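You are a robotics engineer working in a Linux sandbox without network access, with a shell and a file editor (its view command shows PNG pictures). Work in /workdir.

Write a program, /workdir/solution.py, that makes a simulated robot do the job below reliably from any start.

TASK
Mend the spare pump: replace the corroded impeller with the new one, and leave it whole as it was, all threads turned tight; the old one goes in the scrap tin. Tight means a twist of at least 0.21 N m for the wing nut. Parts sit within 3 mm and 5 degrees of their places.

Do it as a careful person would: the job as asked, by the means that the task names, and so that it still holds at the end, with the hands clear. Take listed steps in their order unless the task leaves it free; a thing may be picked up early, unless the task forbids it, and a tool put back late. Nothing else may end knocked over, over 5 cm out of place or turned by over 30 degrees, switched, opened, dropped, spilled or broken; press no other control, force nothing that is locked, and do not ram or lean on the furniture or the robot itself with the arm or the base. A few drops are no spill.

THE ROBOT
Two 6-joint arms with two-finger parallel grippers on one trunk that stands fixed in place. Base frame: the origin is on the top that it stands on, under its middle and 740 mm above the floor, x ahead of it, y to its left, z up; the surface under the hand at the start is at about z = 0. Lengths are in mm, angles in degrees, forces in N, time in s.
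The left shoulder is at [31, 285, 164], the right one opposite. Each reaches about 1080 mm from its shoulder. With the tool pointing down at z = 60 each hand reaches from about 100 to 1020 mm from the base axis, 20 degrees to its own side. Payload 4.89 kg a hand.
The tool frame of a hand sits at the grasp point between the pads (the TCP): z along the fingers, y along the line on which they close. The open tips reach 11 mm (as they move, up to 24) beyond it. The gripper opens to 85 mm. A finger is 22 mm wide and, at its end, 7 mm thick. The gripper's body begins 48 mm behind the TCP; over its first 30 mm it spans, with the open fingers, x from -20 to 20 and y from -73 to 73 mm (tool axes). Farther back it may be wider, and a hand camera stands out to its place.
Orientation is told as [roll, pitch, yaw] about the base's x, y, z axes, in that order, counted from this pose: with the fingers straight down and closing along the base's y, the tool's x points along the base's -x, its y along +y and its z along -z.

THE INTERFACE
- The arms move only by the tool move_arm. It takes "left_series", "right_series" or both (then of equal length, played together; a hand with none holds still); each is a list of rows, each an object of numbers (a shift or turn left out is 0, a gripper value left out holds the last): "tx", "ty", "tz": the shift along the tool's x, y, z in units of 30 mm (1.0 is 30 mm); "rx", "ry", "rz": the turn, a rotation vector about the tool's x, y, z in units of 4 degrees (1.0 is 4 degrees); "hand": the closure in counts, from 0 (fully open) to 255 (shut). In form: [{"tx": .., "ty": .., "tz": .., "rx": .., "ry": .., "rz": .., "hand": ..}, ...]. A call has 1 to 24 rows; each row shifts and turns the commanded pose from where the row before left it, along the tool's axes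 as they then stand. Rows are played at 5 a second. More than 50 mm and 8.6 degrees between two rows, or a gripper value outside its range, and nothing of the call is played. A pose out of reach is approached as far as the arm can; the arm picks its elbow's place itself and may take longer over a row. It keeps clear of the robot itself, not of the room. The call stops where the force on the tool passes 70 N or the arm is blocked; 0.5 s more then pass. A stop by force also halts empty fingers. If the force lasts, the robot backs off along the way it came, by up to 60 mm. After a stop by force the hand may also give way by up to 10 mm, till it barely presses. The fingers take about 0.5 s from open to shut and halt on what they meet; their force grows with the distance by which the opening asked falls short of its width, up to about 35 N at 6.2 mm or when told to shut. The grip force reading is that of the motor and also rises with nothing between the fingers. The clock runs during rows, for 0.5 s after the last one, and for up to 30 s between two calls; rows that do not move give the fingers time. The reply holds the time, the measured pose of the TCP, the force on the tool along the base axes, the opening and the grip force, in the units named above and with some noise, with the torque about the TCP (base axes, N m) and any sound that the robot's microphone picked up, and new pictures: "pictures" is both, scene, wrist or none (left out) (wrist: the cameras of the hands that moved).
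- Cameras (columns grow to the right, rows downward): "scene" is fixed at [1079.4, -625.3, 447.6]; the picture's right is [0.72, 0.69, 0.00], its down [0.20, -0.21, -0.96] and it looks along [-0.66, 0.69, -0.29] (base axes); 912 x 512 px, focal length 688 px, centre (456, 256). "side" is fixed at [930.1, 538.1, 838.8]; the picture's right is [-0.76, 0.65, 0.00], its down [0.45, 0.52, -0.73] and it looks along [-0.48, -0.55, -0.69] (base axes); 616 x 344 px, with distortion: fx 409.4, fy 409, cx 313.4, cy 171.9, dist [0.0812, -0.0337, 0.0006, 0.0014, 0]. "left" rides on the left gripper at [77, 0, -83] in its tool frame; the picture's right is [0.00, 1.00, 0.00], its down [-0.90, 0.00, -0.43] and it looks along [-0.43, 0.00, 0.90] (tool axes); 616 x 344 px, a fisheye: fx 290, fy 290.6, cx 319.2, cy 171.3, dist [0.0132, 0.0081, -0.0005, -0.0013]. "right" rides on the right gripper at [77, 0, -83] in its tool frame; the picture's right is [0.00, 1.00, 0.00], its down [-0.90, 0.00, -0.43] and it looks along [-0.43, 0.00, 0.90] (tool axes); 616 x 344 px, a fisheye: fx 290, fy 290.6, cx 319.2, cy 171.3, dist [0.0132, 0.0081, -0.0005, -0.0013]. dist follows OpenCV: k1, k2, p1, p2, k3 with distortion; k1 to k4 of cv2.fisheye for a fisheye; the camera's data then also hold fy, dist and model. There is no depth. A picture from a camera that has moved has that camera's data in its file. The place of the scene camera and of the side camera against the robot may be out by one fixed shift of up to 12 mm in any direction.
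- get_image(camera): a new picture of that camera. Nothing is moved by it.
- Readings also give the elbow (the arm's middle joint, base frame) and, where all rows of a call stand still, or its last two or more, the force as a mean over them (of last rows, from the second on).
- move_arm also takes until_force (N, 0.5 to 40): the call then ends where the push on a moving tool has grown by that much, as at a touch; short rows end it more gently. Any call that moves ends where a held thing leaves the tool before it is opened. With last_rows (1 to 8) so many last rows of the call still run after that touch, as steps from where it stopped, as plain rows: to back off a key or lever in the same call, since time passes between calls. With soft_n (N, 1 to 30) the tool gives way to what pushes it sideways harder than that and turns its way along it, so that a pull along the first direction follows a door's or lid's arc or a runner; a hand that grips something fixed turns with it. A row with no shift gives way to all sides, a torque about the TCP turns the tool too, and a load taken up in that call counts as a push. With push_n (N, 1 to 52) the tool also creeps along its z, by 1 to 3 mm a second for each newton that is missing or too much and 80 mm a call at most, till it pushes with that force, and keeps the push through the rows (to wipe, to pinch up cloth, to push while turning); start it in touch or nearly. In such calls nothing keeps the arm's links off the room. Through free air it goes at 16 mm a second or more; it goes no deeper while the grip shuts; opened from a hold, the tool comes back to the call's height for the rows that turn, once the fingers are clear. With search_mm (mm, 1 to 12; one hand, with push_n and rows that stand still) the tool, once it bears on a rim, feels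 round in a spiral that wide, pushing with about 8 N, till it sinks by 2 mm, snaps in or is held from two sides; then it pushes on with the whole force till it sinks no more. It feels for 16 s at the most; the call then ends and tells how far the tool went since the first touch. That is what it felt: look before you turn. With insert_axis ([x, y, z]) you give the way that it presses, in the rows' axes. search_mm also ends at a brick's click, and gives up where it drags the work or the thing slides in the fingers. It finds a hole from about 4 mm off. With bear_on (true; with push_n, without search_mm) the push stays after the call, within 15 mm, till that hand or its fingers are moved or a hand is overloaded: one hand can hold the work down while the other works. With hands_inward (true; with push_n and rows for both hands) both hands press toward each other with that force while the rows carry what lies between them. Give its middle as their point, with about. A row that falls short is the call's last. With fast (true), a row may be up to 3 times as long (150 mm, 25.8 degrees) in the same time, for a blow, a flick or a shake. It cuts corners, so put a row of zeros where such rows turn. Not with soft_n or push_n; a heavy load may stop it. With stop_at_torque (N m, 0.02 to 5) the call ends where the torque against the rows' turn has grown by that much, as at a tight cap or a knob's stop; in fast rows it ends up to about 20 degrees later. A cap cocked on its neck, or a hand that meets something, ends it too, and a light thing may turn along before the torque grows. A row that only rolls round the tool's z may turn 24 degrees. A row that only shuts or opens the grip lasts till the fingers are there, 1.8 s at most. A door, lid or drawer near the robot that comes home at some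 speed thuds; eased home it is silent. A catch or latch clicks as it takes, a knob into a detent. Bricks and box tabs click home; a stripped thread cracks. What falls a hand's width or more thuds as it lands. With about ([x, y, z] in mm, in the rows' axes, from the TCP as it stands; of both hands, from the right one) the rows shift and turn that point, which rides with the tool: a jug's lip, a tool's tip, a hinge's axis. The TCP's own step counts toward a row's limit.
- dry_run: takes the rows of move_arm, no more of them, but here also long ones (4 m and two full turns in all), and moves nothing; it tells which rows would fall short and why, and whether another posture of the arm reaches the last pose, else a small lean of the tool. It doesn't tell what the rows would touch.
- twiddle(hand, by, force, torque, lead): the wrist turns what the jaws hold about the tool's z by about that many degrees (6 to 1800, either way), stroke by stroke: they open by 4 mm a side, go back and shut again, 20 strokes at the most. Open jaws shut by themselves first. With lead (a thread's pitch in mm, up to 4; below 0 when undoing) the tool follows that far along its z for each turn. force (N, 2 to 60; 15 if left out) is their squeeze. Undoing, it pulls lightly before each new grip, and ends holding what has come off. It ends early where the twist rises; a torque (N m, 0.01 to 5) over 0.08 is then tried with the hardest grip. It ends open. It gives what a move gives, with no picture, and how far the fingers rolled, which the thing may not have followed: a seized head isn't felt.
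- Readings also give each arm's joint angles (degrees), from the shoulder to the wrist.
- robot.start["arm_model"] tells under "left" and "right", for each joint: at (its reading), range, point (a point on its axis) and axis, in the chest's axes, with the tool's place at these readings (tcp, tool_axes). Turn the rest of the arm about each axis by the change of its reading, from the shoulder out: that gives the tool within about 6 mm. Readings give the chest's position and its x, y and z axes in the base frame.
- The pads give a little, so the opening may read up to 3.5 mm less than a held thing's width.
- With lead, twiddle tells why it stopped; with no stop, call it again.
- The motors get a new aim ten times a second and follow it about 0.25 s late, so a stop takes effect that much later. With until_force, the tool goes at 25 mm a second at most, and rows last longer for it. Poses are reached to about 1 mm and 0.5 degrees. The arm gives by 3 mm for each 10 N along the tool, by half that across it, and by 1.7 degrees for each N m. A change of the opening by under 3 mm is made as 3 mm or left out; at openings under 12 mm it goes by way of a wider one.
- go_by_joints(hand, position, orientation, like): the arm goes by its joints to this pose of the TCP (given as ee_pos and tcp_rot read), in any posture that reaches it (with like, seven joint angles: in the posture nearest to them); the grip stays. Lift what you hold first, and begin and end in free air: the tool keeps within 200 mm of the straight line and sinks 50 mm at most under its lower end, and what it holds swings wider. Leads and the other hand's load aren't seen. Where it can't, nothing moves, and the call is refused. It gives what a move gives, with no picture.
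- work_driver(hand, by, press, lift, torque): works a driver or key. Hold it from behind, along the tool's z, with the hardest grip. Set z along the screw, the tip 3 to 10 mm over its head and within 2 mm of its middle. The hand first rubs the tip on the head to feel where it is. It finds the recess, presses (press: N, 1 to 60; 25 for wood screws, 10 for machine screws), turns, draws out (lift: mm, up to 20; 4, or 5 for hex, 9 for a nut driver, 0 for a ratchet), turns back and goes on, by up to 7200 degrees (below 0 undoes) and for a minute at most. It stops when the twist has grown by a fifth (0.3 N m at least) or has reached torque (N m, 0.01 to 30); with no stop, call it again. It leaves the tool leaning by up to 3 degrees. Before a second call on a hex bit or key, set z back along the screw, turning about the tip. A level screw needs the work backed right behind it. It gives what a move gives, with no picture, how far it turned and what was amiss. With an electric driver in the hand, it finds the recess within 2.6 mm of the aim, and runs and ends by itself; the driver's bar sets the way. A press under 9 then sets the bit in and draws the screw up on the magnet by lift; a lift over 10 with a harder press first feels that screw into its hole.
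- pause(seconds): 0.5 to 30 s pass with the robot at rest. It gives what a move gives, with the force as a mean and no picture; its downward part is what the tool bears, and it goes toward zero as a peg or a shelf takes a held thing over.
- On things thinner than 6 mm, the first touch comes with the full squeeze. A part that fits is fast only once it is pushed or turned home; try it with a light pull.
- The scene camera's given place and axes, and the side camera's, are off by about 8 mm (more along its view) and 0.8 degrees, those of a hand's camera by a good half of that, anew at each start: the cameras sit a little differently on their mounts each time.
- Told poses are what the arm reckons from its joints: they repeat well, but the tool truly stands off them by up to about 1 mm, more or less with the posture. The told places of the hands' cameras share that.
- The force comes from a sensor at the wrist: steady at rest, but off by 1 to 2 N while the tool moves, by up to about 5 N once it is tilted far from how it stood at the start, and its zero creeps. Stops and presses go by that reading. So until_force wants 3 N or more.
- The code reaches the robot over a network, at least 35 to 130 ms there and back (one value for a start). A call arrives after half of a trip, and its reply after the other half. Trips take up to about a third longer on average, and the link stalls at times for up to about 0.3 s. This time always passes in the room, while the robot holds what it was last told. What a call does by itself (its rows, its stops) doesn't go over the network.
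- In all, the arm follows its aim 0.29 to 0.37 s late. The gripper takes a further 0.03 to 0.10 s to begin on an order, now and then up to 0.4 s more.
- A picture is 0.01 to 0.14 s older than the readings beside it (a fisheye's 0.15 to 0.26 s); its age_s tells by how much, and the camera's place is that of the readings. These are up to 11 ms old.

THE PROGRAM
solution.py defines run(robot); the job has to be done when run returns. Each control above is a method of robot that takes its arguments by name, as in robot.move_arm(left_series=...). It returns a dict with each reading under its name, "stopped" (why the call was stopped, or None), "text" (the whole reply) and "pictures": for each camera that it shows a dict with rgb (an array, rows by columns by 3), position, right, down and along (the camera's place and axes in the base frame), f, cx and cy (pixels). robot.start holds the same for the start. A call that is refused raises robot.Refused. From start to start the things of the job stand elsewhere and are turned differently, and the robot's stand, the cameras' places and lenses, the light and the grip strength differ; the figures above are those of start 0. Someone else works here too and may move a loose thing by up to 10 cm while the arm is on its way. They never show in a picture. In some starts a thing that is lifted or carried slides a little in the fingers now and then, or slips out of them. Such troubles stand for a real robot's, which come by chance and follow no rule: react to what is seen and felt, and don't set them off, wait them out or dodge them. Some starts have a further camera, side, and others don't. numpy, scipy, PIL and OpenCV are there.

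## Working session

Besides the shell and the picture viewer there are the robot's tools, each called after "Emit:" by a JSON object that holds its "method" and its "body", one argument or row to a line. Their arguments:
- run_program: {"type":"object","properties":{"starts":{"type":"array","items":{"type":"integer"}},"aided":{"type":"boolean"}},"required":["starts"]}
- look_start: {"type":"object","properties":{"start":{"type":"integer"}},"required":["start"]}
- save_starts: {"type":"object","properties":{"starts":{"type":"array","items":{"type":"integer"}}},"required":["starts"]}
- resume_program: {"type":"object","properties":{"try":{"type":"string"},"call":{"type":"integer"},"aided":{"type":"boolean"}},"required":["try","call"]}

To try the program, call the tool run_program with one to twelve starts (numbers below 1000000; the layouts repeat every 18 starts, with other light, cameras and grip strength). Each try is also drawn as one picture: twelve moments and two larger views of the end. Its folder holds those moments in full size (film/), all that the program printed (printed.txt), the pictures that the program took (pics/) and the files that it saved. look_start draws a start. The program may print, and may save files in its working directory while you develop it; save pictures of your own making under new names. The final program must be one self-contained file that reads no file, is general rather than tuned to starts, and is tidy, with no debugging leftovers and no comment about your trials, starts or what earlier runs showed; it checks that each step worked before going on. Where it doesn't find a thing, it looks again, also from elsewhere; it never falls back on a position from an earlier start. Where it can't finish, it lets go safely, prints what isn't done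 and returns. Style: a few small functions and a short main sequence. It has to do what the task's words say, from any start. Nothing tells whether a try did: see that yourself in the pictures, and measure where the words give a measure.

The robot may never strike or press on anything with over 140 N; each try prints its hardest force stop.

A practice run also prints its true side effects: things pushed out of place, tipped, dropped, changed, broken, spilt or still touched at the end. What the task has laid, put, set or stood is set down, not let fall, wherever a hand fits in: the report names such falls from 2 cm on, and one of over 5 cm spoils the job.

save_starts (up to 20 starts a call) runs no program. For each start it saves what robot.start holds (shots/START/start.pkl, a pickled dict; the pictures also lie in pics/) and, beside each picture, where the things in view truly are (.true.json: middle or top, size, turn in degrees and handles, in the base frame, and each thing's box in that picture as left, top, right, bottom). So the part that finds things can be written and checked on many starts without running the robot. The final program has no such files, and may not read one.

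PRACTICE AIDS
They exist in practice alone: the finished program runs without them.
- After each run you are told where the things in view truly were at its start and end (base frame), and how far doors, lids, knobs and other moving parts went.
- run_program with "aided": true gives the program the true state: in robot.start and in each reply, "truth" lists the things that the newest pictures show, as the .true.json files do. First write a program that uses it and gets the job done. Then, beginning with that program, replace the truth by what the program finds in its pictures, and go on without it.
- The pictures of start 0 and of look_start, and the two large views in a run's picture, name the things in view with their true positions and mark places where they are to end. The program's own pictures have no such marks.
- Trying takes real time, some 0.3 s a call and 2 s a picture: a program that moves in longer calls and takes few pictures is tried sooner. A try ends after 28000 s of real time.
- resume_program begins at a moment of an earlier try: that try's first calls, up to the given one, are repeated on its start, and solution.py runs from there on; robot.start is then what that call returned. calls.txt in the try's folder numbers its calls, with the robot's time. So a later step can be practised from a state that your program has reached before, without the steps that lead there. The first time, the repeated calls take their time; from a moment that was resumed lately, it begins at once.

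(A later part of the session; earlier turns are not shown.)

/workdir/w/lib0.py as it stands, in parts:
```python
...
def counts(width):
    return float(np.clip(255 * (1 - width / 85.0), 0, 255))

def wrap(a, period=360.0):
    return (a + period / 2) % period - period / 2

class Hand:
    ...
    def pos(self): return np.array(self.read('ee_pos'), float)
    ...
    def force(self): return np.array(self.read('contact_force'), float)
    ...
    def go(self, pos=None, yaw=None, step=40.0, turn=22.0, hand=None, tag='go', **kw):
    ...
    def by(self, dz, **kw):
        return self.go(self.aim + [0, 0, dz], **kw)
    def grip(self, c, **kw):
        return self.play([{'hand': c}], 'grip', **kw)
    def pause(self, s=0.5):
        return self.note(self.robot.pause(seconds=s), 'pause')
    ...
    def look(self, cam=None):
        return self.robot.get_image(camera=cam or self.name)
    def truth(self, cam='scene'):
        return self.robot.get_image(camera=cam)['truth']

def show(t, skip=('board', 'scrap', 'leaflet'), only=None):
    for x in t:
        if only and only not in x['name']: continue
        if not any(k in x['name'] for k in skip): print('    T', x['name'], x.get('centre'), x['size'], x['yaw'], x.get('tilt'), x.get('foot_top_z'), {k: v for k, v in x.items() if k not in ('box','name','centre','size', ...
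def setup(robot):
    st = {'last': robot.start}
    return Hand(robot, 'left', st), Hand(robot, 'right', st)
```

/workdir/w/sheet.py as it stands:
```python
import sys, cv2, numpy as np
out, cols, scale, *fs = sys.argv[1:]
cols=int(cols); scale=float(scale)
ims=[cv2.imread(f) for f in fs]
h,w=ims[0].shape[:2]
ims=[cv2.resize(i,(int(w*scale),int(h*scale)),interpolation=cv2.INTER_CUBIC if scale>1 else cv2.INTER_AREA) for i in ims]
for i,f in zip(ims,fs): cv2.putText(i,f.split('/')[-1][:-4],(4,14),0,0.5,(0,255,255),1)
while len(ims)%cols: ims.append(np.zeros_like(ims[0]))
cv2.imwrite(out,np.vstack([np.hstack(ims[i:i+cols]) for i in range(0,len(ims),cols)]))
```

View /workdir/w/s.png

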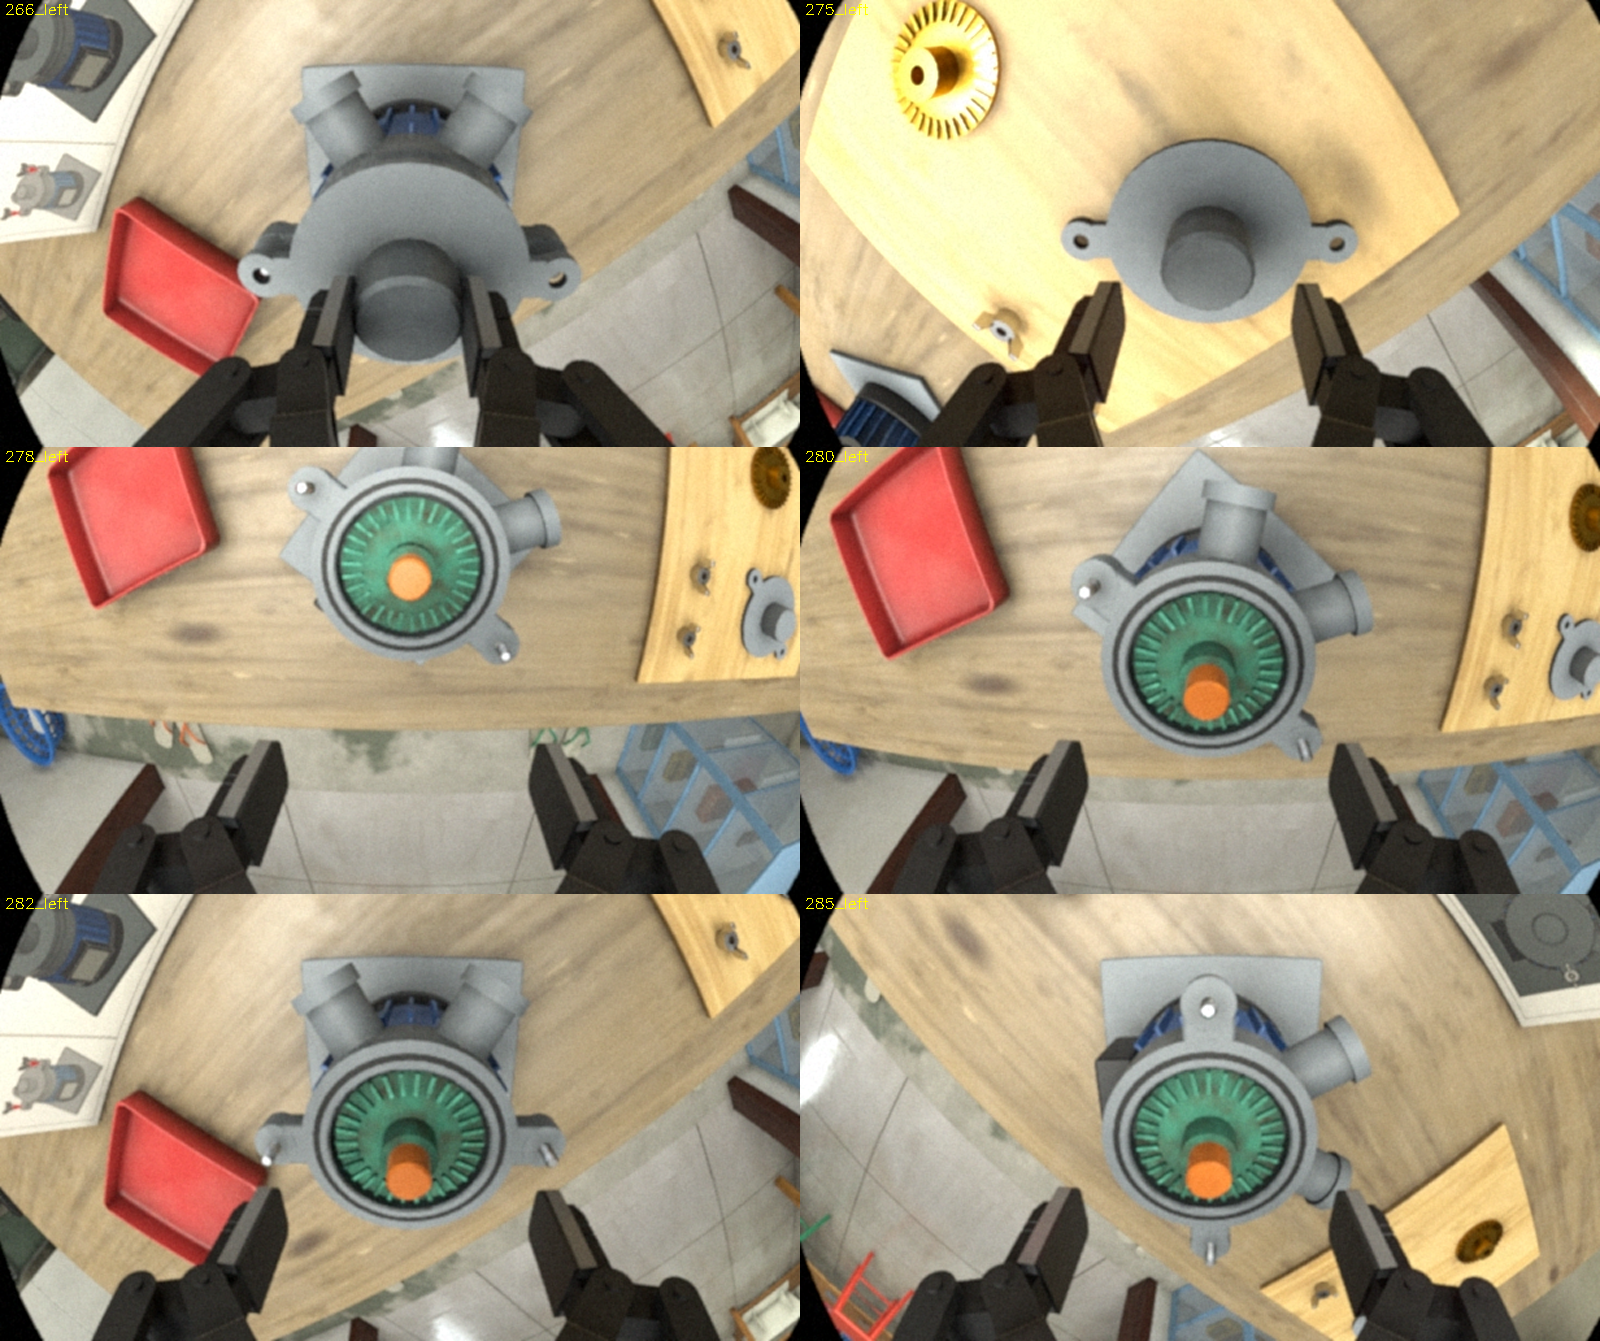

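```bash
cd /workdir; tail -3 runs/007_start0/calls.txt | cut -c1-200; cat > w/e.py <<'E'
def run(robot):
    L, R = setup(robot)
    c = [492.3, 7.7]
    L.go([*c, 200], -40, hand=counts(35))
    L.go([*c, 158])
    L.grip(255)
    L.look()
    for a in (-35, -30, -10, 20, -40, -70, -40):
        L.go(yaw=a)
        t = L.truth('left')
        print([(x['name'], x['yaw'], x['centre'][2]) for x in t if x['name'] in ('shaft retainer', 'corroded impeller')])
    for k in range(8):
        L.by(1.5)
        if L.force[2] < -25: break
    t = L.truth('left'); show(t)
E
cat w/lib0.py w/e.py > solution.py
```

```text
247 313.7 s get_image
248 315.7 s move_arm
249 315.7 s get_image
```

Emit:
{"method": "resume_program", "body": {
  "try": "runs/007_start0",
  "call": 248,
  "aided": true
}}

```text
start 0: the program ran to its end; ended at 333 s after 27 calls; force stops 0; side effects: spare retainer is still touched; picture: runs/008_start0/film.png
truly, at the start (base frame, mm): pump motor middle [492.0, 8.0, 71.0], turned 50.0 degrees; new impeller middle [387.0, 359.0, 19.0], turned 80.0 degrees; pump cover middle [493.0, 7.0, 138.0], turned 50.0 degrees; wing nut middle [531.0, 53.0, 139.0], turned 50.0 degrees; wing nut middle [454.0, -38.0, 139.0], turned 50.0 degrees; spare scrap top [437.0, -239.0, 4.0], turned 106.0 degrees; pump board middle [461.0, 365.0, 5.0], turned 91.0 degrees; scrap tin middle [437.0, -239.0, 16.0], turned 106.0 degrees
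truly, at the end (base frame, mm): pump motor middle [492.0, 8.0, 71.0], turned 50.0 degrees; new impeller middle [387.0, 359.0, 19.0], turned 80.0 degrees; pump cover middle [532.0, 399.0, 25.0], turned 50.0 degrees; shaft retainer middle [492.0, 8.0, 151.0], turned 52.0 degrees; wing nut middle [499.0, 270.0, 20.0], turned -180.0 degrees; wing nut middle [560.0, 270.0, 20.0], turned -177.0 degrees; corroded impeller middle [492.0, 8.0, 122.0], turned 50.0 degrees; spare scrap top [437.0, -239.0, 4.0], turned 106.0 degrees; scrap tin middle [437.0, -239.0, 16.0], turned 106.0 degrees; spare pump leaflet middle [200.0, -76.0, 133.0], turned 99.0 degrees; pump board middle [461.0, 365.0, 5.0], turned 91.0 degrees
 -0.03 w 16.7 g 34.9 
[320] l go p 491.9 8.1 158.1 r -0.2 0.0 -35.0 F -0.7 -0.5 2.9 T -0.02 0.1 -0.03 w 16.7 g 34.5 
[('shaft retainer', 55.0, 140.0), ('corroded impeller', 50.0, 122.0)]
[321] l go p 491.8 8.0 158.1 r -0.2 0.0 -30.0 F -0.8 -0.5 2.4 T -0.02 0.07 -0.04 w 16.7 g 34.4 
[('shaft retainer', 60.0, 140.0), ('corroded impeller', 50.0, 122.0)]
[322] l go p 492.1 7.7 158.2 r -0.3 0.0 -9.9 F -2.4 -2.5 2.9 T -0.11 0.11 -0.02 w 16.7 g 35.4 
[('shaft retainer', 74.0, 140.0), ('corroded impeller', 50.0, 122.0)]
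[323] l go p 492.6 7.5 158.3 r 0.1 0.2 20.1 F 0.0 -0.3 0.3 T -0.06 0.01 -0.03 w 16.7 g 34.6 
[('shaft retainer', 93.0, 140.0), ('corroded impeller', 50.0, 122.0)]
[324] l go p 492.6 7.2 158.3 r -0.1 0.2 -40.0 F 0.4 0.1 0.8 T -0.02 0.07 0.02 w 16.7 g 34.9 
[('shaft retainer', 48.0, 140.0), ('corroded impeller', 50.0, 122.0)]
[326] l go p 492.5 7.1 158.2 r -0.2 0.2 -69.8 F 0.0 0.0 0.3 T -0.03 0.08 0.01 w 16.7 g 35.3 
[('shaft retainer', 27.0, 140.0), ('corroded impeller', 50.0, 122.0)]
[327] l go p 492.6 7.2 158.2 r 0.1 0.2 -39.9 F 0.1 0.2 -0.1 T 0.0 0.03 -0.03 w 16.7 g 34.3 
[('shaft retainer', 52.0, 140.0), ('corroded impeller', 50.0, 122.0)]
[328] l go p 492.6 7.2 158.3 r 0.1 0.2 -40.0 F 0.1 0.0 -2.7 T -0.03 -0.01 -0.01 w 16.7 g 34.4 
[328] l go p 492.6 7.2 158.3 r 0.1 0.2 -40.0 F 0.5 0.0 -5.8 T -0.03 0.03 -0.01 w 16.7 g 34.5 
[329] l go p 492.6 7.3 162.5 r 0.1 0.1 -40.0 F 0.1 0.6 -0.7 T -0.08 0.04 -0.01 w 16.7 g 34.4 
      >> heard: pop
[330] l go p 492.6 7.2 163.1 r 0.1 0.2 -40.0 F 0.1 0.3 -0.4 T -0.04 0.02 -0.01 w 16.7 g 35.1 
[331] l go p 492.7 7.5 165.4 r 0.1 0.2 -40.0 F 0.5 -0.1 -0.3 T 0.01 0.08 -0.02 w 16.7 g 35.2 
[332] l go p 492.6 7.1 166.3 r 0.1 0.2 -40.0 F 0.0 -0.3 -0.6 T 0.05 0.03 -0.03 w 16.7 g 34.7 
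[332] l go p 492.4 7.4 168.5 r 0.1 0.2 -40.0 F 0.2 -0.2 -0.4 T 0.03 0.05 -0.02 w 16.7 g 34.6 
[333] l go p 492.6 7.5 169.3 r 0.1 0.2 -40.0 F 0.5 -0.1 -0.7 T 0.01 0.1 -0.02 w 16.7 g 34.8 
    T pump motor [492.0, 8.0, 71.0] [150.0, 151.0, 142.0] 50.0 0 [0.0, 142.0] 
    T new impeller [387.0, 359.0, 19.0] [66.0, 66.0, 20.0] 80.0 0 [9.0, 29.0] 
    T pump cover [532.0, 399.0, 25.0] [141.0, 94.0, 32.0] 50.0 0 [9.0, 41.0] 
    T shaft retainer [492.0, 8.0, 151.0] [17.0, 17.0, 15.0] 52.0 0 [144.0, 159.0] 
    T wing nut [499.0, 270.0, 20.0] [33.0, 17.0, 22.0] -180.0 0 [9.0, 31.0] 
    T wing nut [560.0, 270.0, 20.0] [33.0, 17.0, 22.0] -177.0 0 [9.0, 31.0] 
    T corroded impeller [492.0, 8.0, 122.0] [66.0, 66.0, 20.0] 50.0 0 [112.0, 132.0]
```

```bash
cd /workdir; tail -2 runs/008_start0/calls.txt | cut -c1-200; cat > w/e.py <<'E'
def run(robot):
    L, R = setup(robot)
    c = [492.4, 7.5]
    L.go([*c, 230], -40)
    L.go([430, 270, 230]); L.go([430, 270, 45])
    L.go([430, 270, 20], until_force=3, step=5)
    L.grip(counts(35)); L.by(30)
    show(L.truth('left'), only='retainer')
    L.go([430, 270, 230])
    L.go([*c, 230], hand=counts(40)); L.go([*c, 144.5])
    L.grip(255)
    for k in range(5): L.by(2)
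    L.go([*c, 230])
    show(L.truth('left'), only='corroded')
    L.go([437, -239, 230]); L.go([437, -239, 60])
    L.go([437, -239, 20], until_force=3, step=5)
    L.grip(counts(45)); L.by(30)
    show(L.truth('left'), only='corroded')
    L.go([437, -239, 230])
    L.go([*c, 230], hand=0)
    L.go([*c, 165]); L.look()
    L.go([c[0] + 70, c[1], 165], 0); L.look()
    L.go([*c, 230], -40)
    L.go([387, 359, 230], hand=counts(45)); L.go([387, 359, 41.5])
    L.grip(255)
    L.by(10)
    show(L.truth('left'), only='new')
    L.go([387, 359, 230])
    L.go([*c, 230]); L.go([*c, 185])
    show(L.truth('left'), only='new')
    L.go([*c, 135], until_force=5, step=5)
    show(L.truth('left'), only='new')
E
cat w/lib0.py w/e.py > solution.py
```

```text
274 333.4 s move_arm
275 333.4 s get_image
```

Emit:
{"method": "resume_program", "body": {
  "try": "runs/008_start0",
  "call": 274,
  "aided": true
}}

```text
start 0: the program ran to its end; ended at 384 s after 42 calls; force stops 0; side effects: spare impeller is still touched; picture: runs/009_start0/film.png
truly, at the start (base frame, mm): pump motor middle [492.0, 8.0, 71.0], turned 50.0 degrees; new impeller middle [387.0, 359.0, 19.0], turned 80.0 degrees; pump cover middle [493.0, 7.0, 138.0], turned 50.0 degrees; wing nut middle [531.0, 53.0, 139.0], turned 50.0 degrees; wing nut middle [454.0, -38.0, 139.0], turned 50.0 degrees; spare scrap top [437.0, -239.0, 4.0], turned 106.0 degrees; pump board middle [461.0, 365.0, 5.0], turned 91.0 degrees; scrap tin middle [437.0, -239.0, 16.0], turned 106.0 degrees
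truly, at the end (base frame, mm): pump motor middle [492.0, 8.0, 71.0], turned 50.0 degrees; new impeller middle [493.0, 7.0, 122.0], turned 71.0 degrees; pump cover middle [532.0, 399.0, 25.0], turned 50.0 degrees; shaft retainer middle [430.0, 270.0, 17.0], turned 74.0 degrees; wing nut middle [499.0, 270.0, 20.0], turned -180.0 degrees; wing nut middle [560.0, 270.0, 20.0], turned -177.0 degrees; corroded impeller middle [437.0, -239.0, 14.0], turned 50.0 degrees; spare scrap top [437.0, -239.0, 4.0], turned 106.0 degrees; scrap tin middle [437.0, -239.0, 16.0], turned 106.0 degrees; spare pump leaflet middle [200.0, -76.0, 133.0], turned 99.0 degrees; pump board middle [461.0, 365.0, 5.0], turned 91.0 degrees
-0.02 w 23.9 g 34.9 
[352] l go p 492.2 7.4 153.8 r 0.0 0.0 -40.0 F 0.0 0.0 -1.5 T 0.01 0.02 -0.02 w 23.9 g 35.1 
[353] l go p 492.5 8.0 229.7 r 0.0 0.0 -40.0 F 0.4 -0.2 -1.8 T 0.04 0.07 -0.02 w 23.9 g 34.6 
    T corroded impeller [492.0, 8.0, 208.0] [66.0, 66.0, 20.0] 50.0 0 [198.0, 218.0] 
[355] l go p 436.5 -239.7 229.5 r 0.1 0.0 -40.0 F 0.6 0.4 -1.6 T -0.06 0.13 0.0 w 23.9 g 34.7 
[356] l go p 437.3 -239.1 59.8 r 0.0 -0.1 -40.0 F 0.3 0.3 -0.8 T -0.04 0.08 -0.02 w 23.9 g 34.8 
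[358] l go p 437.2 -239.3 35.6 r 0.0 -0.1 -40.0 F 0.3 -0.2 0.0 T -0.03 0.01 -0.01 w 23.9 g 34.7 STOP stopped in row 7 (left hand): the force on the tool changed by as much as was as
[359] l grip p 437.2 -239.3 35.6 r 0.0 -0.1 -40.0 F 0.2 0.3 0.1 T -0.02 0.05 0.0 w 45.2 g 0.0 
[360] l go p 436.9 -239.1 65.2 r 0.0 -0.1 -40.0 F 0.3 0.2 0.0 T -0.02 0.08 -0.02 w 45.2 g 0.1 
    T corroded impeller [437.0, -239.0, 14.0] [66.0, 66.0, 20.0] 50.0 0 [4.0, 24.0] 
[362] l go p 436.9 -239.0 230.6 r 0.0 -0.2 -40.0 F 0.5 -0.3 -0.9 T 0.05 0.11 -0.01 w 45.2 g 0.1 
[364] l go p 492.4 7.9 230.0 r -0.1 -0.2 -40.0 F 0.4 0.2 -0.1 T -0.04 0.07 -0.03 w 85.1 g 0.1 
[365] l go p 492.1 8.0 165.5 r 0.0 -0.1 -40.0 F 0.5 -0.4 0.2 T 0.05 0.1 -0.01 w 85.1 g 0.1 
[367] l go p 562.2 7.9 164.7 r 0.1 0.3 0.0 F 0.0 -0.1 -0.4 T 0.02 0.03 -0.03 w 85.1 g 0.1 
[368] l go p 492.2 7.5 230.5 r 0.1 -0.2 -40.2 F 0.4 0.0 -0.2 T 0.0 0.08 -0.04 w 85.1 g 0.0 
[371] l go p 386.3 359.5 230.3 r 0.0 -0.4 -40.2 F 0.0 -0.4 -0.4 T 0.08 0.02 -0.01 w 45.2 g 0.1 
[373] l go p 386.5 360.0 41.9 r 0.0 0.0 -40.2 F 0.2 0.0 0.7 T -0.01 0.05 -0.02 w 45.2 g 0.1 
[374] l grip p 386.3 359.7 41.4 r 0.1 -0.1 -40.2 F -0.3 -0.1 0.9 T -0.02 0.01 -0.01 w 23.2 g 34.9 
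[374] l go p 386.5 359.7 52.0 r 0.1 -0.1 -40.2 F 0.1 0.2 -1.8 T -0.02 0.05 -0.02 w 22.3 g 34.7 
    T new impeller [387.0, 359.0, 30.0] [66.0, 66.0, 20.0] 71.0 0 [20.0, 40.0] 
[376] l go p 385.9 360.1 229.9 r 0.0 0.0 -40.2 F 0.1 -0.1 -1.9 T 0.02 0.03 -0.03 w 22.3 g 35.0 
[380] l go p 493.0 8.5 230.9 r 0.0 -0.1 -40.2 F 0.1 0.2 -1.0 T -0.03 0.05 -0.04 w 22.3 g 35.0 
[382] l go p 492.3 7.6 185.5 r 0.1 -0.1 -40.2 F 0.0 0.6 -1.2 T -0.08 0.03 -0.01 w 22.3 g 34.8 
    T new impeller [492.0, 7.0, 163.0] [66.0, 66.0, 20.0] 71.0 0 [153.0, 173.0] 
[384] l go p 492.4 7.5 144.1 r 0.1 -0.1 -40.2 F 0.2 -0.6 0.4 T -0.01 0.07 0.0 w 22.3 g 35.0 STOP stopped in row 10 (left hand): the force on the tool changed by as much as was a
    T new impeller [493.0, 7.0, 122.0] [66.0, 66.0, 20.0] 71.0 0 [112.0, 132.0]
```

```bash
cd /workdir; head -22 runs/009_start0/printed.txt;  tail -2 runs/009_start0/calls.txt; python3 w/sheet.py w/s.png 2 1.3 $(ls runs/009_start0/pics/*left.png | tail -8)
```

```text
[334] l go p 491.9 8.2 230.1 r 0.1 0.2 -40.0 F 0.4 0.5 -0.6 T -0.08 0.07 -0.02 w 16.7 g 34.9 
[336] l go p 430.1 269.8 230.1 r 0.0 -0.1 -40.0 F 0.5 -0.2 0.0 T 0.05 0.1 -0.01 w 16.7 g 34.8 
[338] l go p 429.4 270.8 45.6 r 0.0 0.0 -40.0 F 0.6 0.1 0.3 T -0.02 0.11 0.0 w 16.7 g 34.9 
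[339] l go p 430.1 270.0 34.8 r 0.0 0.0 -40.0 F -0.2 0.1 0.8 T -0.02 0.02 -0.01 w 16.7 g 34.7 STOP stopped in row 4 (left hand): the force on the tool changed by as much as was as
[340] l grip p 430.1 270.0 34.8 r 0.0 0.0 -40.0 F 0.2 0.1 0.4 T -0.02 0.06 -0.01 w 35.3 g 0.0 
[341] l go p 429.9 269.8 64.4 r 0.0 -0.1 -40.0 F 0.0 0.1 -0.2 T -0.03 0.06 -0.02 w 35.3 g 0.1 
    T shaft retainer [430.0, 270.0, 17.0] [17.0, 17.0, 15.0] 74.0 0 [9.0, 24.0] 
[343] l go p 429.1 270.2 230.1 r 0.1 -0.1 -40.0 F 0.3 0.5 -0.6 T -0.07 0.06 -0.04 w 35.3 g 0.0 
[345] l go p 491.9 7.2 229.6 r 0.1 0.0 -40.0 F 0.3 0.0 -0.1 T 0.01 0.08 -0.02 w 40.3 g 0.1 
[346] l go p 492.1 7.7 143.8 r 0.0 0.0 -40.0 F 0.2 0.6 -0.2 T -0.08 0.04 -0.02 w 40.3 g 0.0 
[347] l grip p 492.0 7.7 144.1 r 0.1 -0.1 -40.0 F 0.0 0.1 0.7 T -0.03 0.0 -0.03 w 23.9 g 34.7 
[348] l go p 492.1 7.4 145.2 r 0.0 0.0 -40.0 F -0.4 0.1 -0.9 T -0.01 -0.02 -0.01 w 23.9 g 34.9 
[349] l go p 491.9 7.4 147.7 r 0.0 0.0 -40.0 F 0.3 -0.1 -1.3 T 0.03 0.07 -0.02 w 23.9 g 34.8 
[350] l go p 492.1 7.4 149.6 r 0.0 0.0 -40.0 F 0.5 -0.2 -1.4 T 0.03 0.08 -0.02 w 23.9 g 34.6 
[351] l go p 492.2 7.2 152.1 r 0.0 0.0 -40.0 F 0.1 -0.1 -1.7 T 0.02 0.04 -0.02 w 23.9 g 34.9 
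[352] l go p 492.2 7.4 153.8 r 0.0 0.0 -40.0 F 0.0 0.0 -1.5 T 0.01 0.02 -0.02 w 23.9 g 35.1 
[353] l go p 492.5 8.0 229.7 r 0.0 0.0 -40.0 F 0.4 -0.2 -1.8 T 0.04 0.07 -0.02 w 23.9 g 34.6 
    T corroded impeller [492.0, 8.0, 208.0] [66.0, 66.0, 20.0] 50.0 0 [198.0, 218.0] 
[355] l go p 436.5 -239.7 229.5 r 0.1 0.0 -40.0 F 0.6 0.4 -1.6 T -0.06 0.13 0.0 w 23.9 g 34.7 
[356] l go p 437.3 -239.1 59.8 r 0.0 -0.1 -40.0 F 0.3 0.3 -0.8 T -0.04 0.08 -0.02 w 23.9 g 34.8 
[358] l go p 437.2 -239.3 35.6 r 0.0 -0.1 -40.0 F 0.3 -0.2 0.0 T -0.03 0.01 -0.01 w 23.9 g 34.7 STOP stopped in row 7 (left hand): the force on the tool changed by as much as was as
[359] l grip p 437.2 -239.3 35.6 r 0.0 -0.1 -40.0 F 0.2 0.3 0.1 T -0.02 0.05 0.0 w 45.2 g 0.0 
315 384.2 s move_arm
316 384.3 s get_image
```

View /workdir/w/s.png

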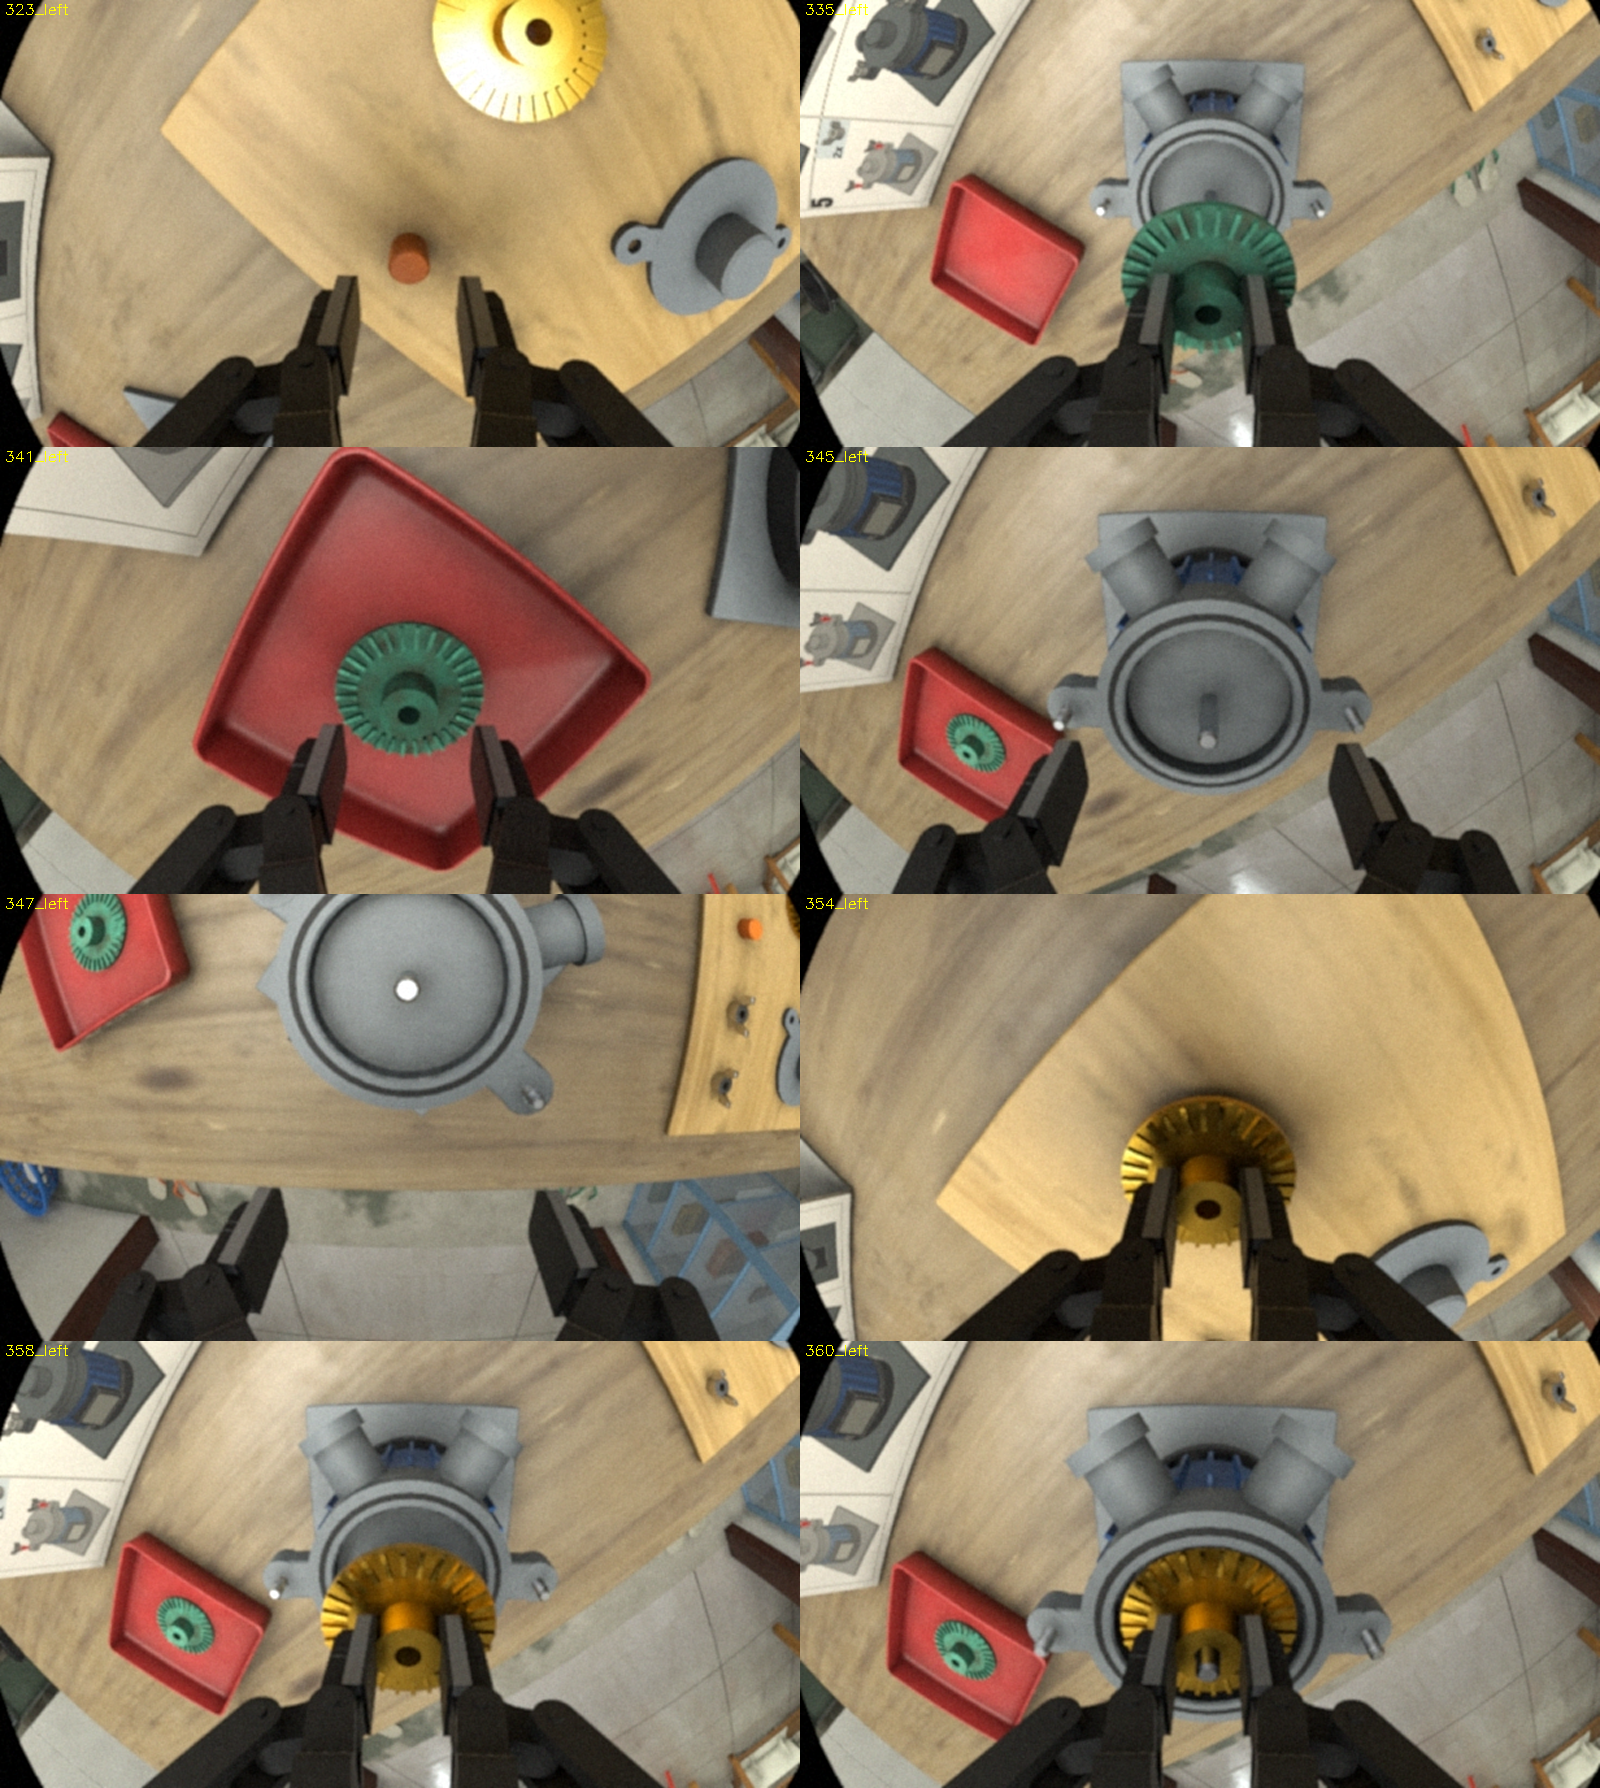

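```bash
cd /workdir; cat > w/e.py <<'E'
def run(robot):
    L, R = setup(robot)
    c = [492.4, 7.5]
    L.grip(counts(40)); L.go([*c, 230], -40)
    L.go([430, 270, 230], hand=counts(35)); L.go([430, 270, 35])
    L.grip(255); L.go([430, 270, 230])
    L.go([*c, 230]); L.go([*c, 175])
    show(L.truth('left'), only='retainer')
    L.go([*c, 150], until_force=4, step=5)
    for k in range(8):
        L.by(-1.5)
        if L.force[2] > 22: break
    show(L.truth('left'), only='retainer')
    L.go([*c, L.pos[2]])
    L.grip(counts(35)); L.go([*c, 230])
    L.go([532, 399.5, 230], hand=counts(60)); L.go([532, 399.5, 48])
    L.grip(255); L.go([532, 399.5, 230])
    L.go([*c, 230]); L.go([*c, 190])
    L.go([*c, 150], until_force=8, step=5)
    show(L.truth('left'), only='cover')
    L.grip(counts(60)); L.go([*c, 230])
    L.go([499.5, 270, 230], 0, hand=counts(40)); L.go([499.5, 270, 36])
    L.grip(255); L.go([499.5, 270, 230])
    p = [531.2, 53.4]
    L.go([*p, 230], 50); L.go([*p, 175])
    L.go([*p, 150], until_force=4, step=5)
    show(L.truth('left'), only='wing')
E
cat w/lib0.py w/e.py > solution.py
```

```text
(no output)
```

Emit:
{"method": "resume_program", "body": {
  "try": "runs/009_start0",
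  "call": 315,
  "aided": true
}}

```text
start 0: the program ran to its end; ended at 433 s after 40 calls; force stops 0; side effects: spare nut0 is still touched; picture: runs/010_start0/film.png
truly, at the start (base frame, mm): pump motor middle [492.0, 8.0, 71.0], turned 50.0 degrees; new impeller middle [387.0, 359.0, 19.0], turned 80.0 degrees; pump cover middle [493.0, 7.0, 138.0], turned 50.0 degrees; wing nut middle [531.0, 53.0, 139.0], turned 50.0 degrees; wing nut middle [454.0, -38.0, 139.0], turned 50.0 degrees; spare scrap top [437.0, -239.0, 4.0], turned 106.0 degrees; pump board middle [461.0, 365.0, 5.0], turned 91.0 degrees; scrap tin middle [437.0, -239.0, 16.0], turned 106.0 degrees
truly, at the end (base frame, mm): pump motor middle [492.0, 8.0, 71.0], turned 50.0 degrees; new impeller middle [493.0, 7.0, 122.0], turned 72.0 degrees; pump cover middle [493.0, 7.0, 138.0], turned 50.0 degrees; wing nut middle [531.0, 54.0, 145.0], turned -113.0 degrees; wing nut middle [560.0, 270.0, 20.0], turned -177.0 degrees; corroded impeller middle [437.0, -239.0, 14.0], turned 50.0 degrees; spare scrap top [437.0, -239.0, 4.0], turned 106.0 degrees; scrap tin middle [437.0, -239.0, 16.0], turned 106.0 degrees; spare pump leaflet middle [200.0, -76.0, 133.0], turned 99.0 degrees; pump board middle [461.0, 365.0, 5.0], turned 91.0 degrees
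8 -0.01 w 16.7 g 34.9 
[403] l go p 492.4 7.5 159.1 r 0.0 -0.3 -39.6 F -0.8 0.6 7.8 T -0.02 0.08 -0.02 w 16.7 g 35.0 
[404] l go p 492.5 7.7 158.5 r 0.0 -0.3 -39.6 F -2.0 1.0 11.2 T 0.04 0.07 -0.02 w 16.7 g 35.5 
    T shaft retainer [493.0, 7.0, 140.0] [17.0, 17.0, 15.0] 53.0 6 [132.0, 149.0] 
[405] l go p 492.2 7.7 159.5 r 0.0 -0.2 -39.6 F -0.5 -0.2 2.8 T 0.06 0.04 -0.02 w 16.7 g 34.8 
[406] l grip p 492.3 7.7 158.5 r 0.0 -0.2 -39.6 F 0.0 -0.3 -0.1 T 0.04 0.02 -0.01 w 34.7 g 0.0 
[407] l go p 492.3 7.7 230.1 r 0.0 -0.3 -39.6 F 0.0 -0.4 -0.7 T 0.05 0.03 -0.02 w 34.7 g 0.0 
[410] l go p 531.2 400.0 230.1 r -0.2 -0.4 -39.6 F 0.5 -0.6 -0.3 T 0.1 0.08 -0.02 w 59.9 g 0.2 
[411] l go p 531.3 399.8 47.9 r -0.1 -0.2 -39.6 F 0.1 0.0 0.5 T 0.02 0.03 -0.02 w 59.9 g 0.2 
[412] l grip p 531.0 399.8 48.3 r 0.1 -0.3 -39.6 F -0.3 0.2 0.1 T -0.12 0.17 -0.04 w 38.0 g 34.3 
[414] l go p 530.3 399.7 230.4 r 0.0 -0.2 -39.6 F 0.4 0.0 -2.6 T 0.01 0.08 -0.02 w 38.0 g 34.7 
[417] l go p 492.5 6.8 230.3 r 0.0 -0.3 -39.6 F 0.0 0.5 -2.5 T -0.07 0.03 -0.01 w 38.0 g 34.8 
[418] l go p 492.3 7.2 189.9 r 0.0 -0.3 -39.6 F 0.5 0.1 -2.0 T -0.01 0.1 -0.02 w 38.0 g 34.8 
[420] l go p 492.2 7.3 161.3 r 0.0 -0.2 -39.6 F 0.3 -0.3 -1.8 T 0.06 0.07 -0.03 w 38.0 g 35.1 STOP stopped in row 8 (left hand): the force on the tool changed by as much as was as
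    T pump cover [493.0, 7.0, 138.0] [141.0, 94.0, 32.0] 50.0 0 [122.0, 154.0] 
[421] l grip p 492.2 7.3 161.4 r 0.0 -0.2 -39.6 F -0.2 0.1 0.4 T 0.0 -0.02 -0.02 w 60.5 g 0.0 
[422] l go p 492.1 7.5 229.8 r 0.0 -0.3 -39.6 F -0.5 -0.2 0.0 T 0.04 -0.06 -0.03 w 60.5 g 0.0 
[424] l go p 499.0 270.6 230.4 r -0.1 -0.1 0.2 F 0.5 -0.1 -0.4 T 0.02 0.08 -0.03 w 40.3 g 0.0 
[426] l go p 499.0 269.8 35.2 r 0.2 0.1 0.1 F 0.1 0.4 -0.2 T -0.07 0.03 -0.02 w 40.3 g 0.1 
[427] l grip p 499.0 269.7 36.0 r 0.1 0.1 0.1 F -0.2 0.3 0.0 T -0.04 0.0 -0.01 w 16.7 g 35.0 
[428] l go p 498.8 269.5 230.4 r 0.1 0.1 0.1 F 0.4 -0.4 -0.8 T 0.06 0.08 -0.03 w 16.7 g 34.7 
[430] l go p 530.7 52.6 228.9 r -0.2 0.1 50.2 F 0.2 0.1 -0.3 T -0.02 0.05 -0.04 w 16.7 g 34.9 
[432] l go p 531.2 53.4 174.2 r -0.2 0.1 50.1 F 0.2 0.1 0.2 T -0.03 0.03 0.0 w 16.4 g 35.2 
[433] l go p 531.4 53.7 160.0 r -0.2 0.1 50.0 F 0.6 0.0 0.4 T 0.01 0.1 -0.09 w 16.4 g 35.0 STOP stopped in row 5 (left hand): the force on the tool changed by as much as was as
    T wing nut [531.0, 54.0, 145.0] [33.0, 17.0, 22.0] -113.0 0 [134.0, 156.0] 
    T wing nut [560.0, 270.0, 20.0] [33.0, 17.0, 22.0] -177.0 0 [9.0, 31.0]
```

```bash
cd /workdir; head -24 runs/010_start0/printed.txt;  tail -2 runs/010_start0/calls.txt
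```

```text
[385] l grip p 492.3 8.0 149.8 r 0.0 -0.1 -40.1 F 0.3 -0.3 0.5 T 0.04 0.08 -0.02 w 39.6 g 0.0 
[386] l go p 492.4 7.6 230.2 r 0.0 -0.2 -40.1 F 0.3 0.1 -0.2 T -0.01 0.07 -0.01 w 39.6 g 0.1 
[388] l go p 429.2 269.3 229.8 r -0.1 -0.4 -39.6 F 0.7 -0.6 -0.1 T 0.1 0.13 -0.02 w 34.7 g 0.0 
[390] l go p 428.9 269.5 35.4 r 0.0 -0.1 -39.6 F 0.7 0.1 0.1 T -0.03 0.12 -0.01 w 34.7 g 0.0 
[391] l grip p 428.8 269.5 35.4 r 0.0 -0.2 -39.6 F 0.7 0.2 0.0 T -0.04 0.11 -0.01 w 16.7 g 35.2 
[393] l go p 429.6 269.3 230.2 r 0.0 -0.2 -39.6 F 0.0 0.5 -0.2 T -0.07 0.03 -0.03 w 16.7 g 35.2 
[395] l go p 492.3 7.2 229.3 r 0.0 -0.2 -39.6 F 0.3 0.6 0.0 T -0.08 0.08 -0.03 w 16.7 g 35.1 
[396] l go p 492.7 7.3 174.5 r 0.0 -0.2 -39.6 F 0.6 -0.3 0.5 T 0.04 0.11 -0.03 w 16.7 g 34.6 
    T shaft retainer [493.0, 7.0, 156.0] [17.0, 17.0, 15.0] 53.0 0 [149.0, 164.0] 
[397] l go p 492.6 7.3 166.2 r 0.0 -0.2 -39.6 F -0.2 0.0 1.3 T 0.04 0.03 -0.01 w 16.7 g 34.9 STOP stopped in row 4 (left hand): the force on the tool changed by as much as was as
[398] l go p 492.6 7.3 166.1 r 0.0 -0.2 -39.6 F -0.1 0.1 2.9 T 0.06 0.09 -0.01 w 16.7 g 34.9 
[399] l go p 492.6 7.3 166.1 r 0.0 -0.2 -39.6 F -1.4 0.9 7.4 T 0.1 0.08 -0.01 w 16.7 g 34.9 
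[400] l go p 492.6 7.4 166.1 r 0.1 -0.2 -39.6 F -1.7 1.2 9.4 T 0.12 0.12 0.0 w 16.7 g 34.5 
[401] l go p 492.6 7.4 165.9 r 0.1 -0.2 -39.6 F -2.6 1.7 14.0 T 0.12 0.14 -0.01 w 16.7 g 34.9 
[402] l go p 493.2 6.9 165.2 r 0.1 -0.2 -39.6 F -1.6 1.0 14.8 T 0.13 0.15 -0.01 w 16.7 g 34.7 
[402] l go p 492.3 7.5 159.2 r 0.0 -0.2 -39.6 F -0.8 0.7 6.1 T -0.06 0.08 -0.01 w 16.7 g 34.9 
[403] l go p 492.4 7.5 159.1 r 0.0 -0.3 -39.6 F -0.8 0.6 7.8 T -0.02 0.08 -0.02 w 16.7 g 35.0 
[404] l go p 492.5 7.7 158.5 r 0.0 -0.3 -39.6 F -2.0 1.0 11.2 T 0.04 0.07 -0.02 w 16.7 g 35.5 
    T shaft retainer [493.0, 7.0, 140.0] [17.0, 17.0, 15.0] 53.0 6 [132.0, 149.0] 
[405] l go p 492.2 7.7 159.5 r 0.0 -0.2 -39.6 F -0.5 -0.2 2.8 T 0.06 0.04 -0.02 w 16.7 g 34.8 
[406] l grip p 492.3 7.7 158.5 r 0.0 -0.2 -39.6 F 0.0 -0.3 -0.1 T 0.04 0.02 -0.01 w 34.7 g 0.0 
[407] l go p 492.3 7.7 230.1 r 0.0 -0.3 -39.6 F 0.0 -0.4 -0.7 T 0.05 0.03 -0.02 w 34.7 g 0.0 
[410] l go p 531.2 400.0 230.1 r -0.2 -0.4 -39.6 F 0.5 -0.6 -0.3 T 0.1 0.08 -0.02 w 59.9 g 0.2 
[411] l go p 531.3 399.8 47.9 r -0.1 -0.2 -39.6 F 0.1 0.0 0.5 T 0.02 0.03 -0.02 w 59.9 g 0.2 
354 433.0 s move_arm
355 433.1 s get_image
```

```bash
cd /workdir; cat > w/e.py <<'E'
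def nut(L):
    t = [x for x in L.truth('left') if x['name'] == 'wing nut' and x['centre'][2] > 100][0]
    print('    nut', t['centre'], t['yaw'], t['tilt'], t['foot_top_z'])
    return t
def run(robot):
    L, R = setup(robot)
    p = [531.2, 53.4]
    L.pause()
    L.by(2); L.by(-2)
    for k in range(4):
        L.go(yaw=L.aim_yaw - 45); nut(L)
    L.by(2.5); L.by(-2.5)
    for k in range(16):
        t = nut(L)
        L.quiet = True
        L.grip(counts(46))
        a = 50 + wrap(t['yaw'] - 50, 180)
        L.go(yaw=a)
        L.go([*p, t['foot_top_z'][0] + 26.5])
        L.grip(255)
        L.quiet = False
        r = L.go(yaw=a - 180, stop_at_torque=0.15, turn=12)
        if r['stopped']: break
    nut(L)
    for k in range(14):
        L.go(yaw=L.aim_yaw - 3)
        nut(L)
E
cat w/lib0.py w/e.py > solution.py
```

```text
(no output)
```

Emit:
{"method": "resume_program", "body": {
  "try": "runs/010_start0",
  "call": 354,
  "aided": true
}}

```text
start 0: the program ran to its end; ended at 566 s after 114 calls; force stops 0; side effects: spare nut0 is still touched; picture: runs/011_start0/film.png
truly, at the start (base frame, mm): pump motor middle [492.0, 8.0, 71.0], turned 50.0 degrees; new impeller middle [387.0, 359.0, 19.0], turned 80.0 degrees; pump cover middle [493.0, 7.0, 138.0], turned 50.0 degrees; wing nut middle [531.0, 53.0, 139.0], turned 50.0 degrees; wing nut middle [454.0, -38.0, 139.0], turned 50.0 degrees; spare scrap top [437.0, -239.0, 4.0], turned 106.0 degrees; pump board middle [461.0, 365.0, 5.0], turned 91.0 degrees; scrap tin middle [437.0, -239.0, 16.0], turned 106.0 degrees
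truly, at the end (base frame, mm): pump motor middle [492.0, 8.0, 71.0], turned 50.0 degrees; new impeller middle [493.0, 8.0, 122.0], turned 72.0 degrees; pump cover middle [493.0, 7.0, 138.0], turned 50.0 degrees; shaft retainer middle [492.0, 8.0, 141.0], turned 55.0 degrees; wing nut middle [531.0, 54.0, 139.0], turned 162.0 degrees; wing nut middle [560.0, 270.0, 20.0], turned -177.0 degrees; corroded impeller middle [437.0, -239.0, 14.0], turned 50.0 degrees; spare scrap top [437.0, -239.0, 4.0], turned 106.0 degrees; scrap tin middle [437.0, -239.0, 16.0], turned 106.0 degrees; pump board middle [461.0, 365.0, 5.0], turned 91.0 degrees; spare pump leaflet middle [200.0, -76.0, 133.0], turned 99.0 degrees
 0.12 -0.02 0.03 w 16.7 g 35.8 
    nut [531.0, 54.0, 140.0] 51.0 0 [129.0, 151.0]
[546] l go p 531.2 53.8 155.0 r -0.1 0.3 -129.0 F 3.2 0.7 0.2 T 0.11 0.0 0.02 w 16.7 g 34.6 
    nut [531.0, 54.0, 139.0] -129.0 0 [128.0, 150.0]
[553] l go p 531.0 53.8 154.6 r 0.3 0.1 -2.0 F 2.2 -1.1 -0.2 T 0.12 0.01 -0.09 w 16.7 g 34.9 STOP stopped in row 6 (left hand): the torque grew by the amount asked; the commanded
    nut [531.0, 54.0, 139.0] -175.0 0 [128.0, 150.0]
[554] l go p 530.9 53.8 154.6 r 0.3 0.1 -4.4 F -0.3 0.3 0.5 T -0.05 0.07 0.05 w 16.7 g 35.3 
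    nut [531.0, 54.0, 139.0] -175.0 0 [128.0, 150.0]
[555] l go p 531.0 53.8 154.6 r 0.3 0.1 -7.6 F 0.1 0.2 0.4 T 0.01 0.03 0.01 w 16.4 g 34.4 
    nut [531.0, 54.0, 139.0] -175.0 0 [128.0, 150.0]
[556] l go p 531.0 53.8 154.6 r 0.3 0.1 -10.5 F 0.5 0.5 0.1 T -0.11 0.08 -0.01 w 16.4 g 34.8 
    nut [531.0, 54.0, 139.0] -175.0 0 [128.0, 150.0]
[557] l go p 530.9 53.8 154.6 r 0.3 0.1 -13.5 F 0.3 0.1 0.5 T -0.02 0.04 -0.02 w 16.0 g 34.9 
    nut [531.0, 54.0, 139.0] -175.0 0 [128.0, 150.0]
[558] l go p 531.0 53.8 154.6 r 0.2 0.1 -16.4 F 0.4 0.0 0.4 T -0.04 0.06 0.06 w 15.7 g 34.8 
    nut [531.0, 54.0, 139.0] -175.0 0 [128.0, 150.0]
[558] l go p 531.0 53.8 154.6 r 0.2 0.1 -19.4 F -0.2 0.1 0.7 T 0.04 -0.02 0.06 w 15.7 g 34.3 
    nut [531.0, 54.0, 139.0] -178.0 0 [128.0, 150.0]
[559] l go p 531.0 53.8 154.6 r 0.2 0.1 -22.4 F 0.7 -0.7 0.6 T -0.03 0.07 0.1 w 15.7 g 35.2 
    nut [531.0, 54.0, 139.0] 180.0 0 [128.0, 150.0]
[560] l go p 531.0 53.8 154.6 r 0.2 0.1 -25.5 F 0.5 -0.5 0.2 T -0.06 0.1 0.09 w 15.7 g 34.6 
    nut [531.0, 54.0, 139.0] 177.0 0 [128.0, 150.0]
[561] l go p 531.0 53.8 154.6 r 0.2 0.1 -28.3 F 0.3 -0.2 0.2 T 0.06 0.09 0.12 w 15.7 g 34.5 
    nut [531.0, 54.0, 139.0] 174.0 0 [128.0, 150.0]
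[562] l go p 531.0 53.8 154.6 r 0.2 0.1 -31.4 F 0.0 -0.6 0.3 T 0.06 0.04 0.12 w 15.7 g 34.6 
    nut [531.0, 54.0, 139.0] 172.0 0 [128.0, 150.0]
[563] l go p 531.0 53.8 154.6 r 0.2 0.1 -34.5 F 0.8 -0.4 -0.1 T -0.05 0.06 0.16 w 15.7 g 34.9 
    nut [531.0, 54.0, 139.0] 169.0 0 [128.0, 150.0]
[564] l go p 531.0 53.8 154.6 r 0.2 0.1 -37.2 F 0.1 -0.1 0.4 T 0.0 0.01 0.15 w 16.0 g 35.0 
    nut [531.0, 54.0, 139.0] 167.0 0 [128.0, 150.0]
[565] l go p 531.0 53.8 154.5 r 0.2 0.1 -40.1 F 0.5 -0.5 0.1 T -0.07 0.12 0.2 w 16.0 g 34.8 
    nut [531.0, 54.0, 139.0] 165.0 0 [128.0, 150.0]
[566] l go p 531.0 53.8 154.5 r 0.2 0.1 -42.9 F 1.1 -0.6 -0.3 T 0.02 0.14 0.24 w 16.0 g 34.6 
    nut [531.0, 54.0, 139.0] 162.0 0 [128.0, 150.0]
```

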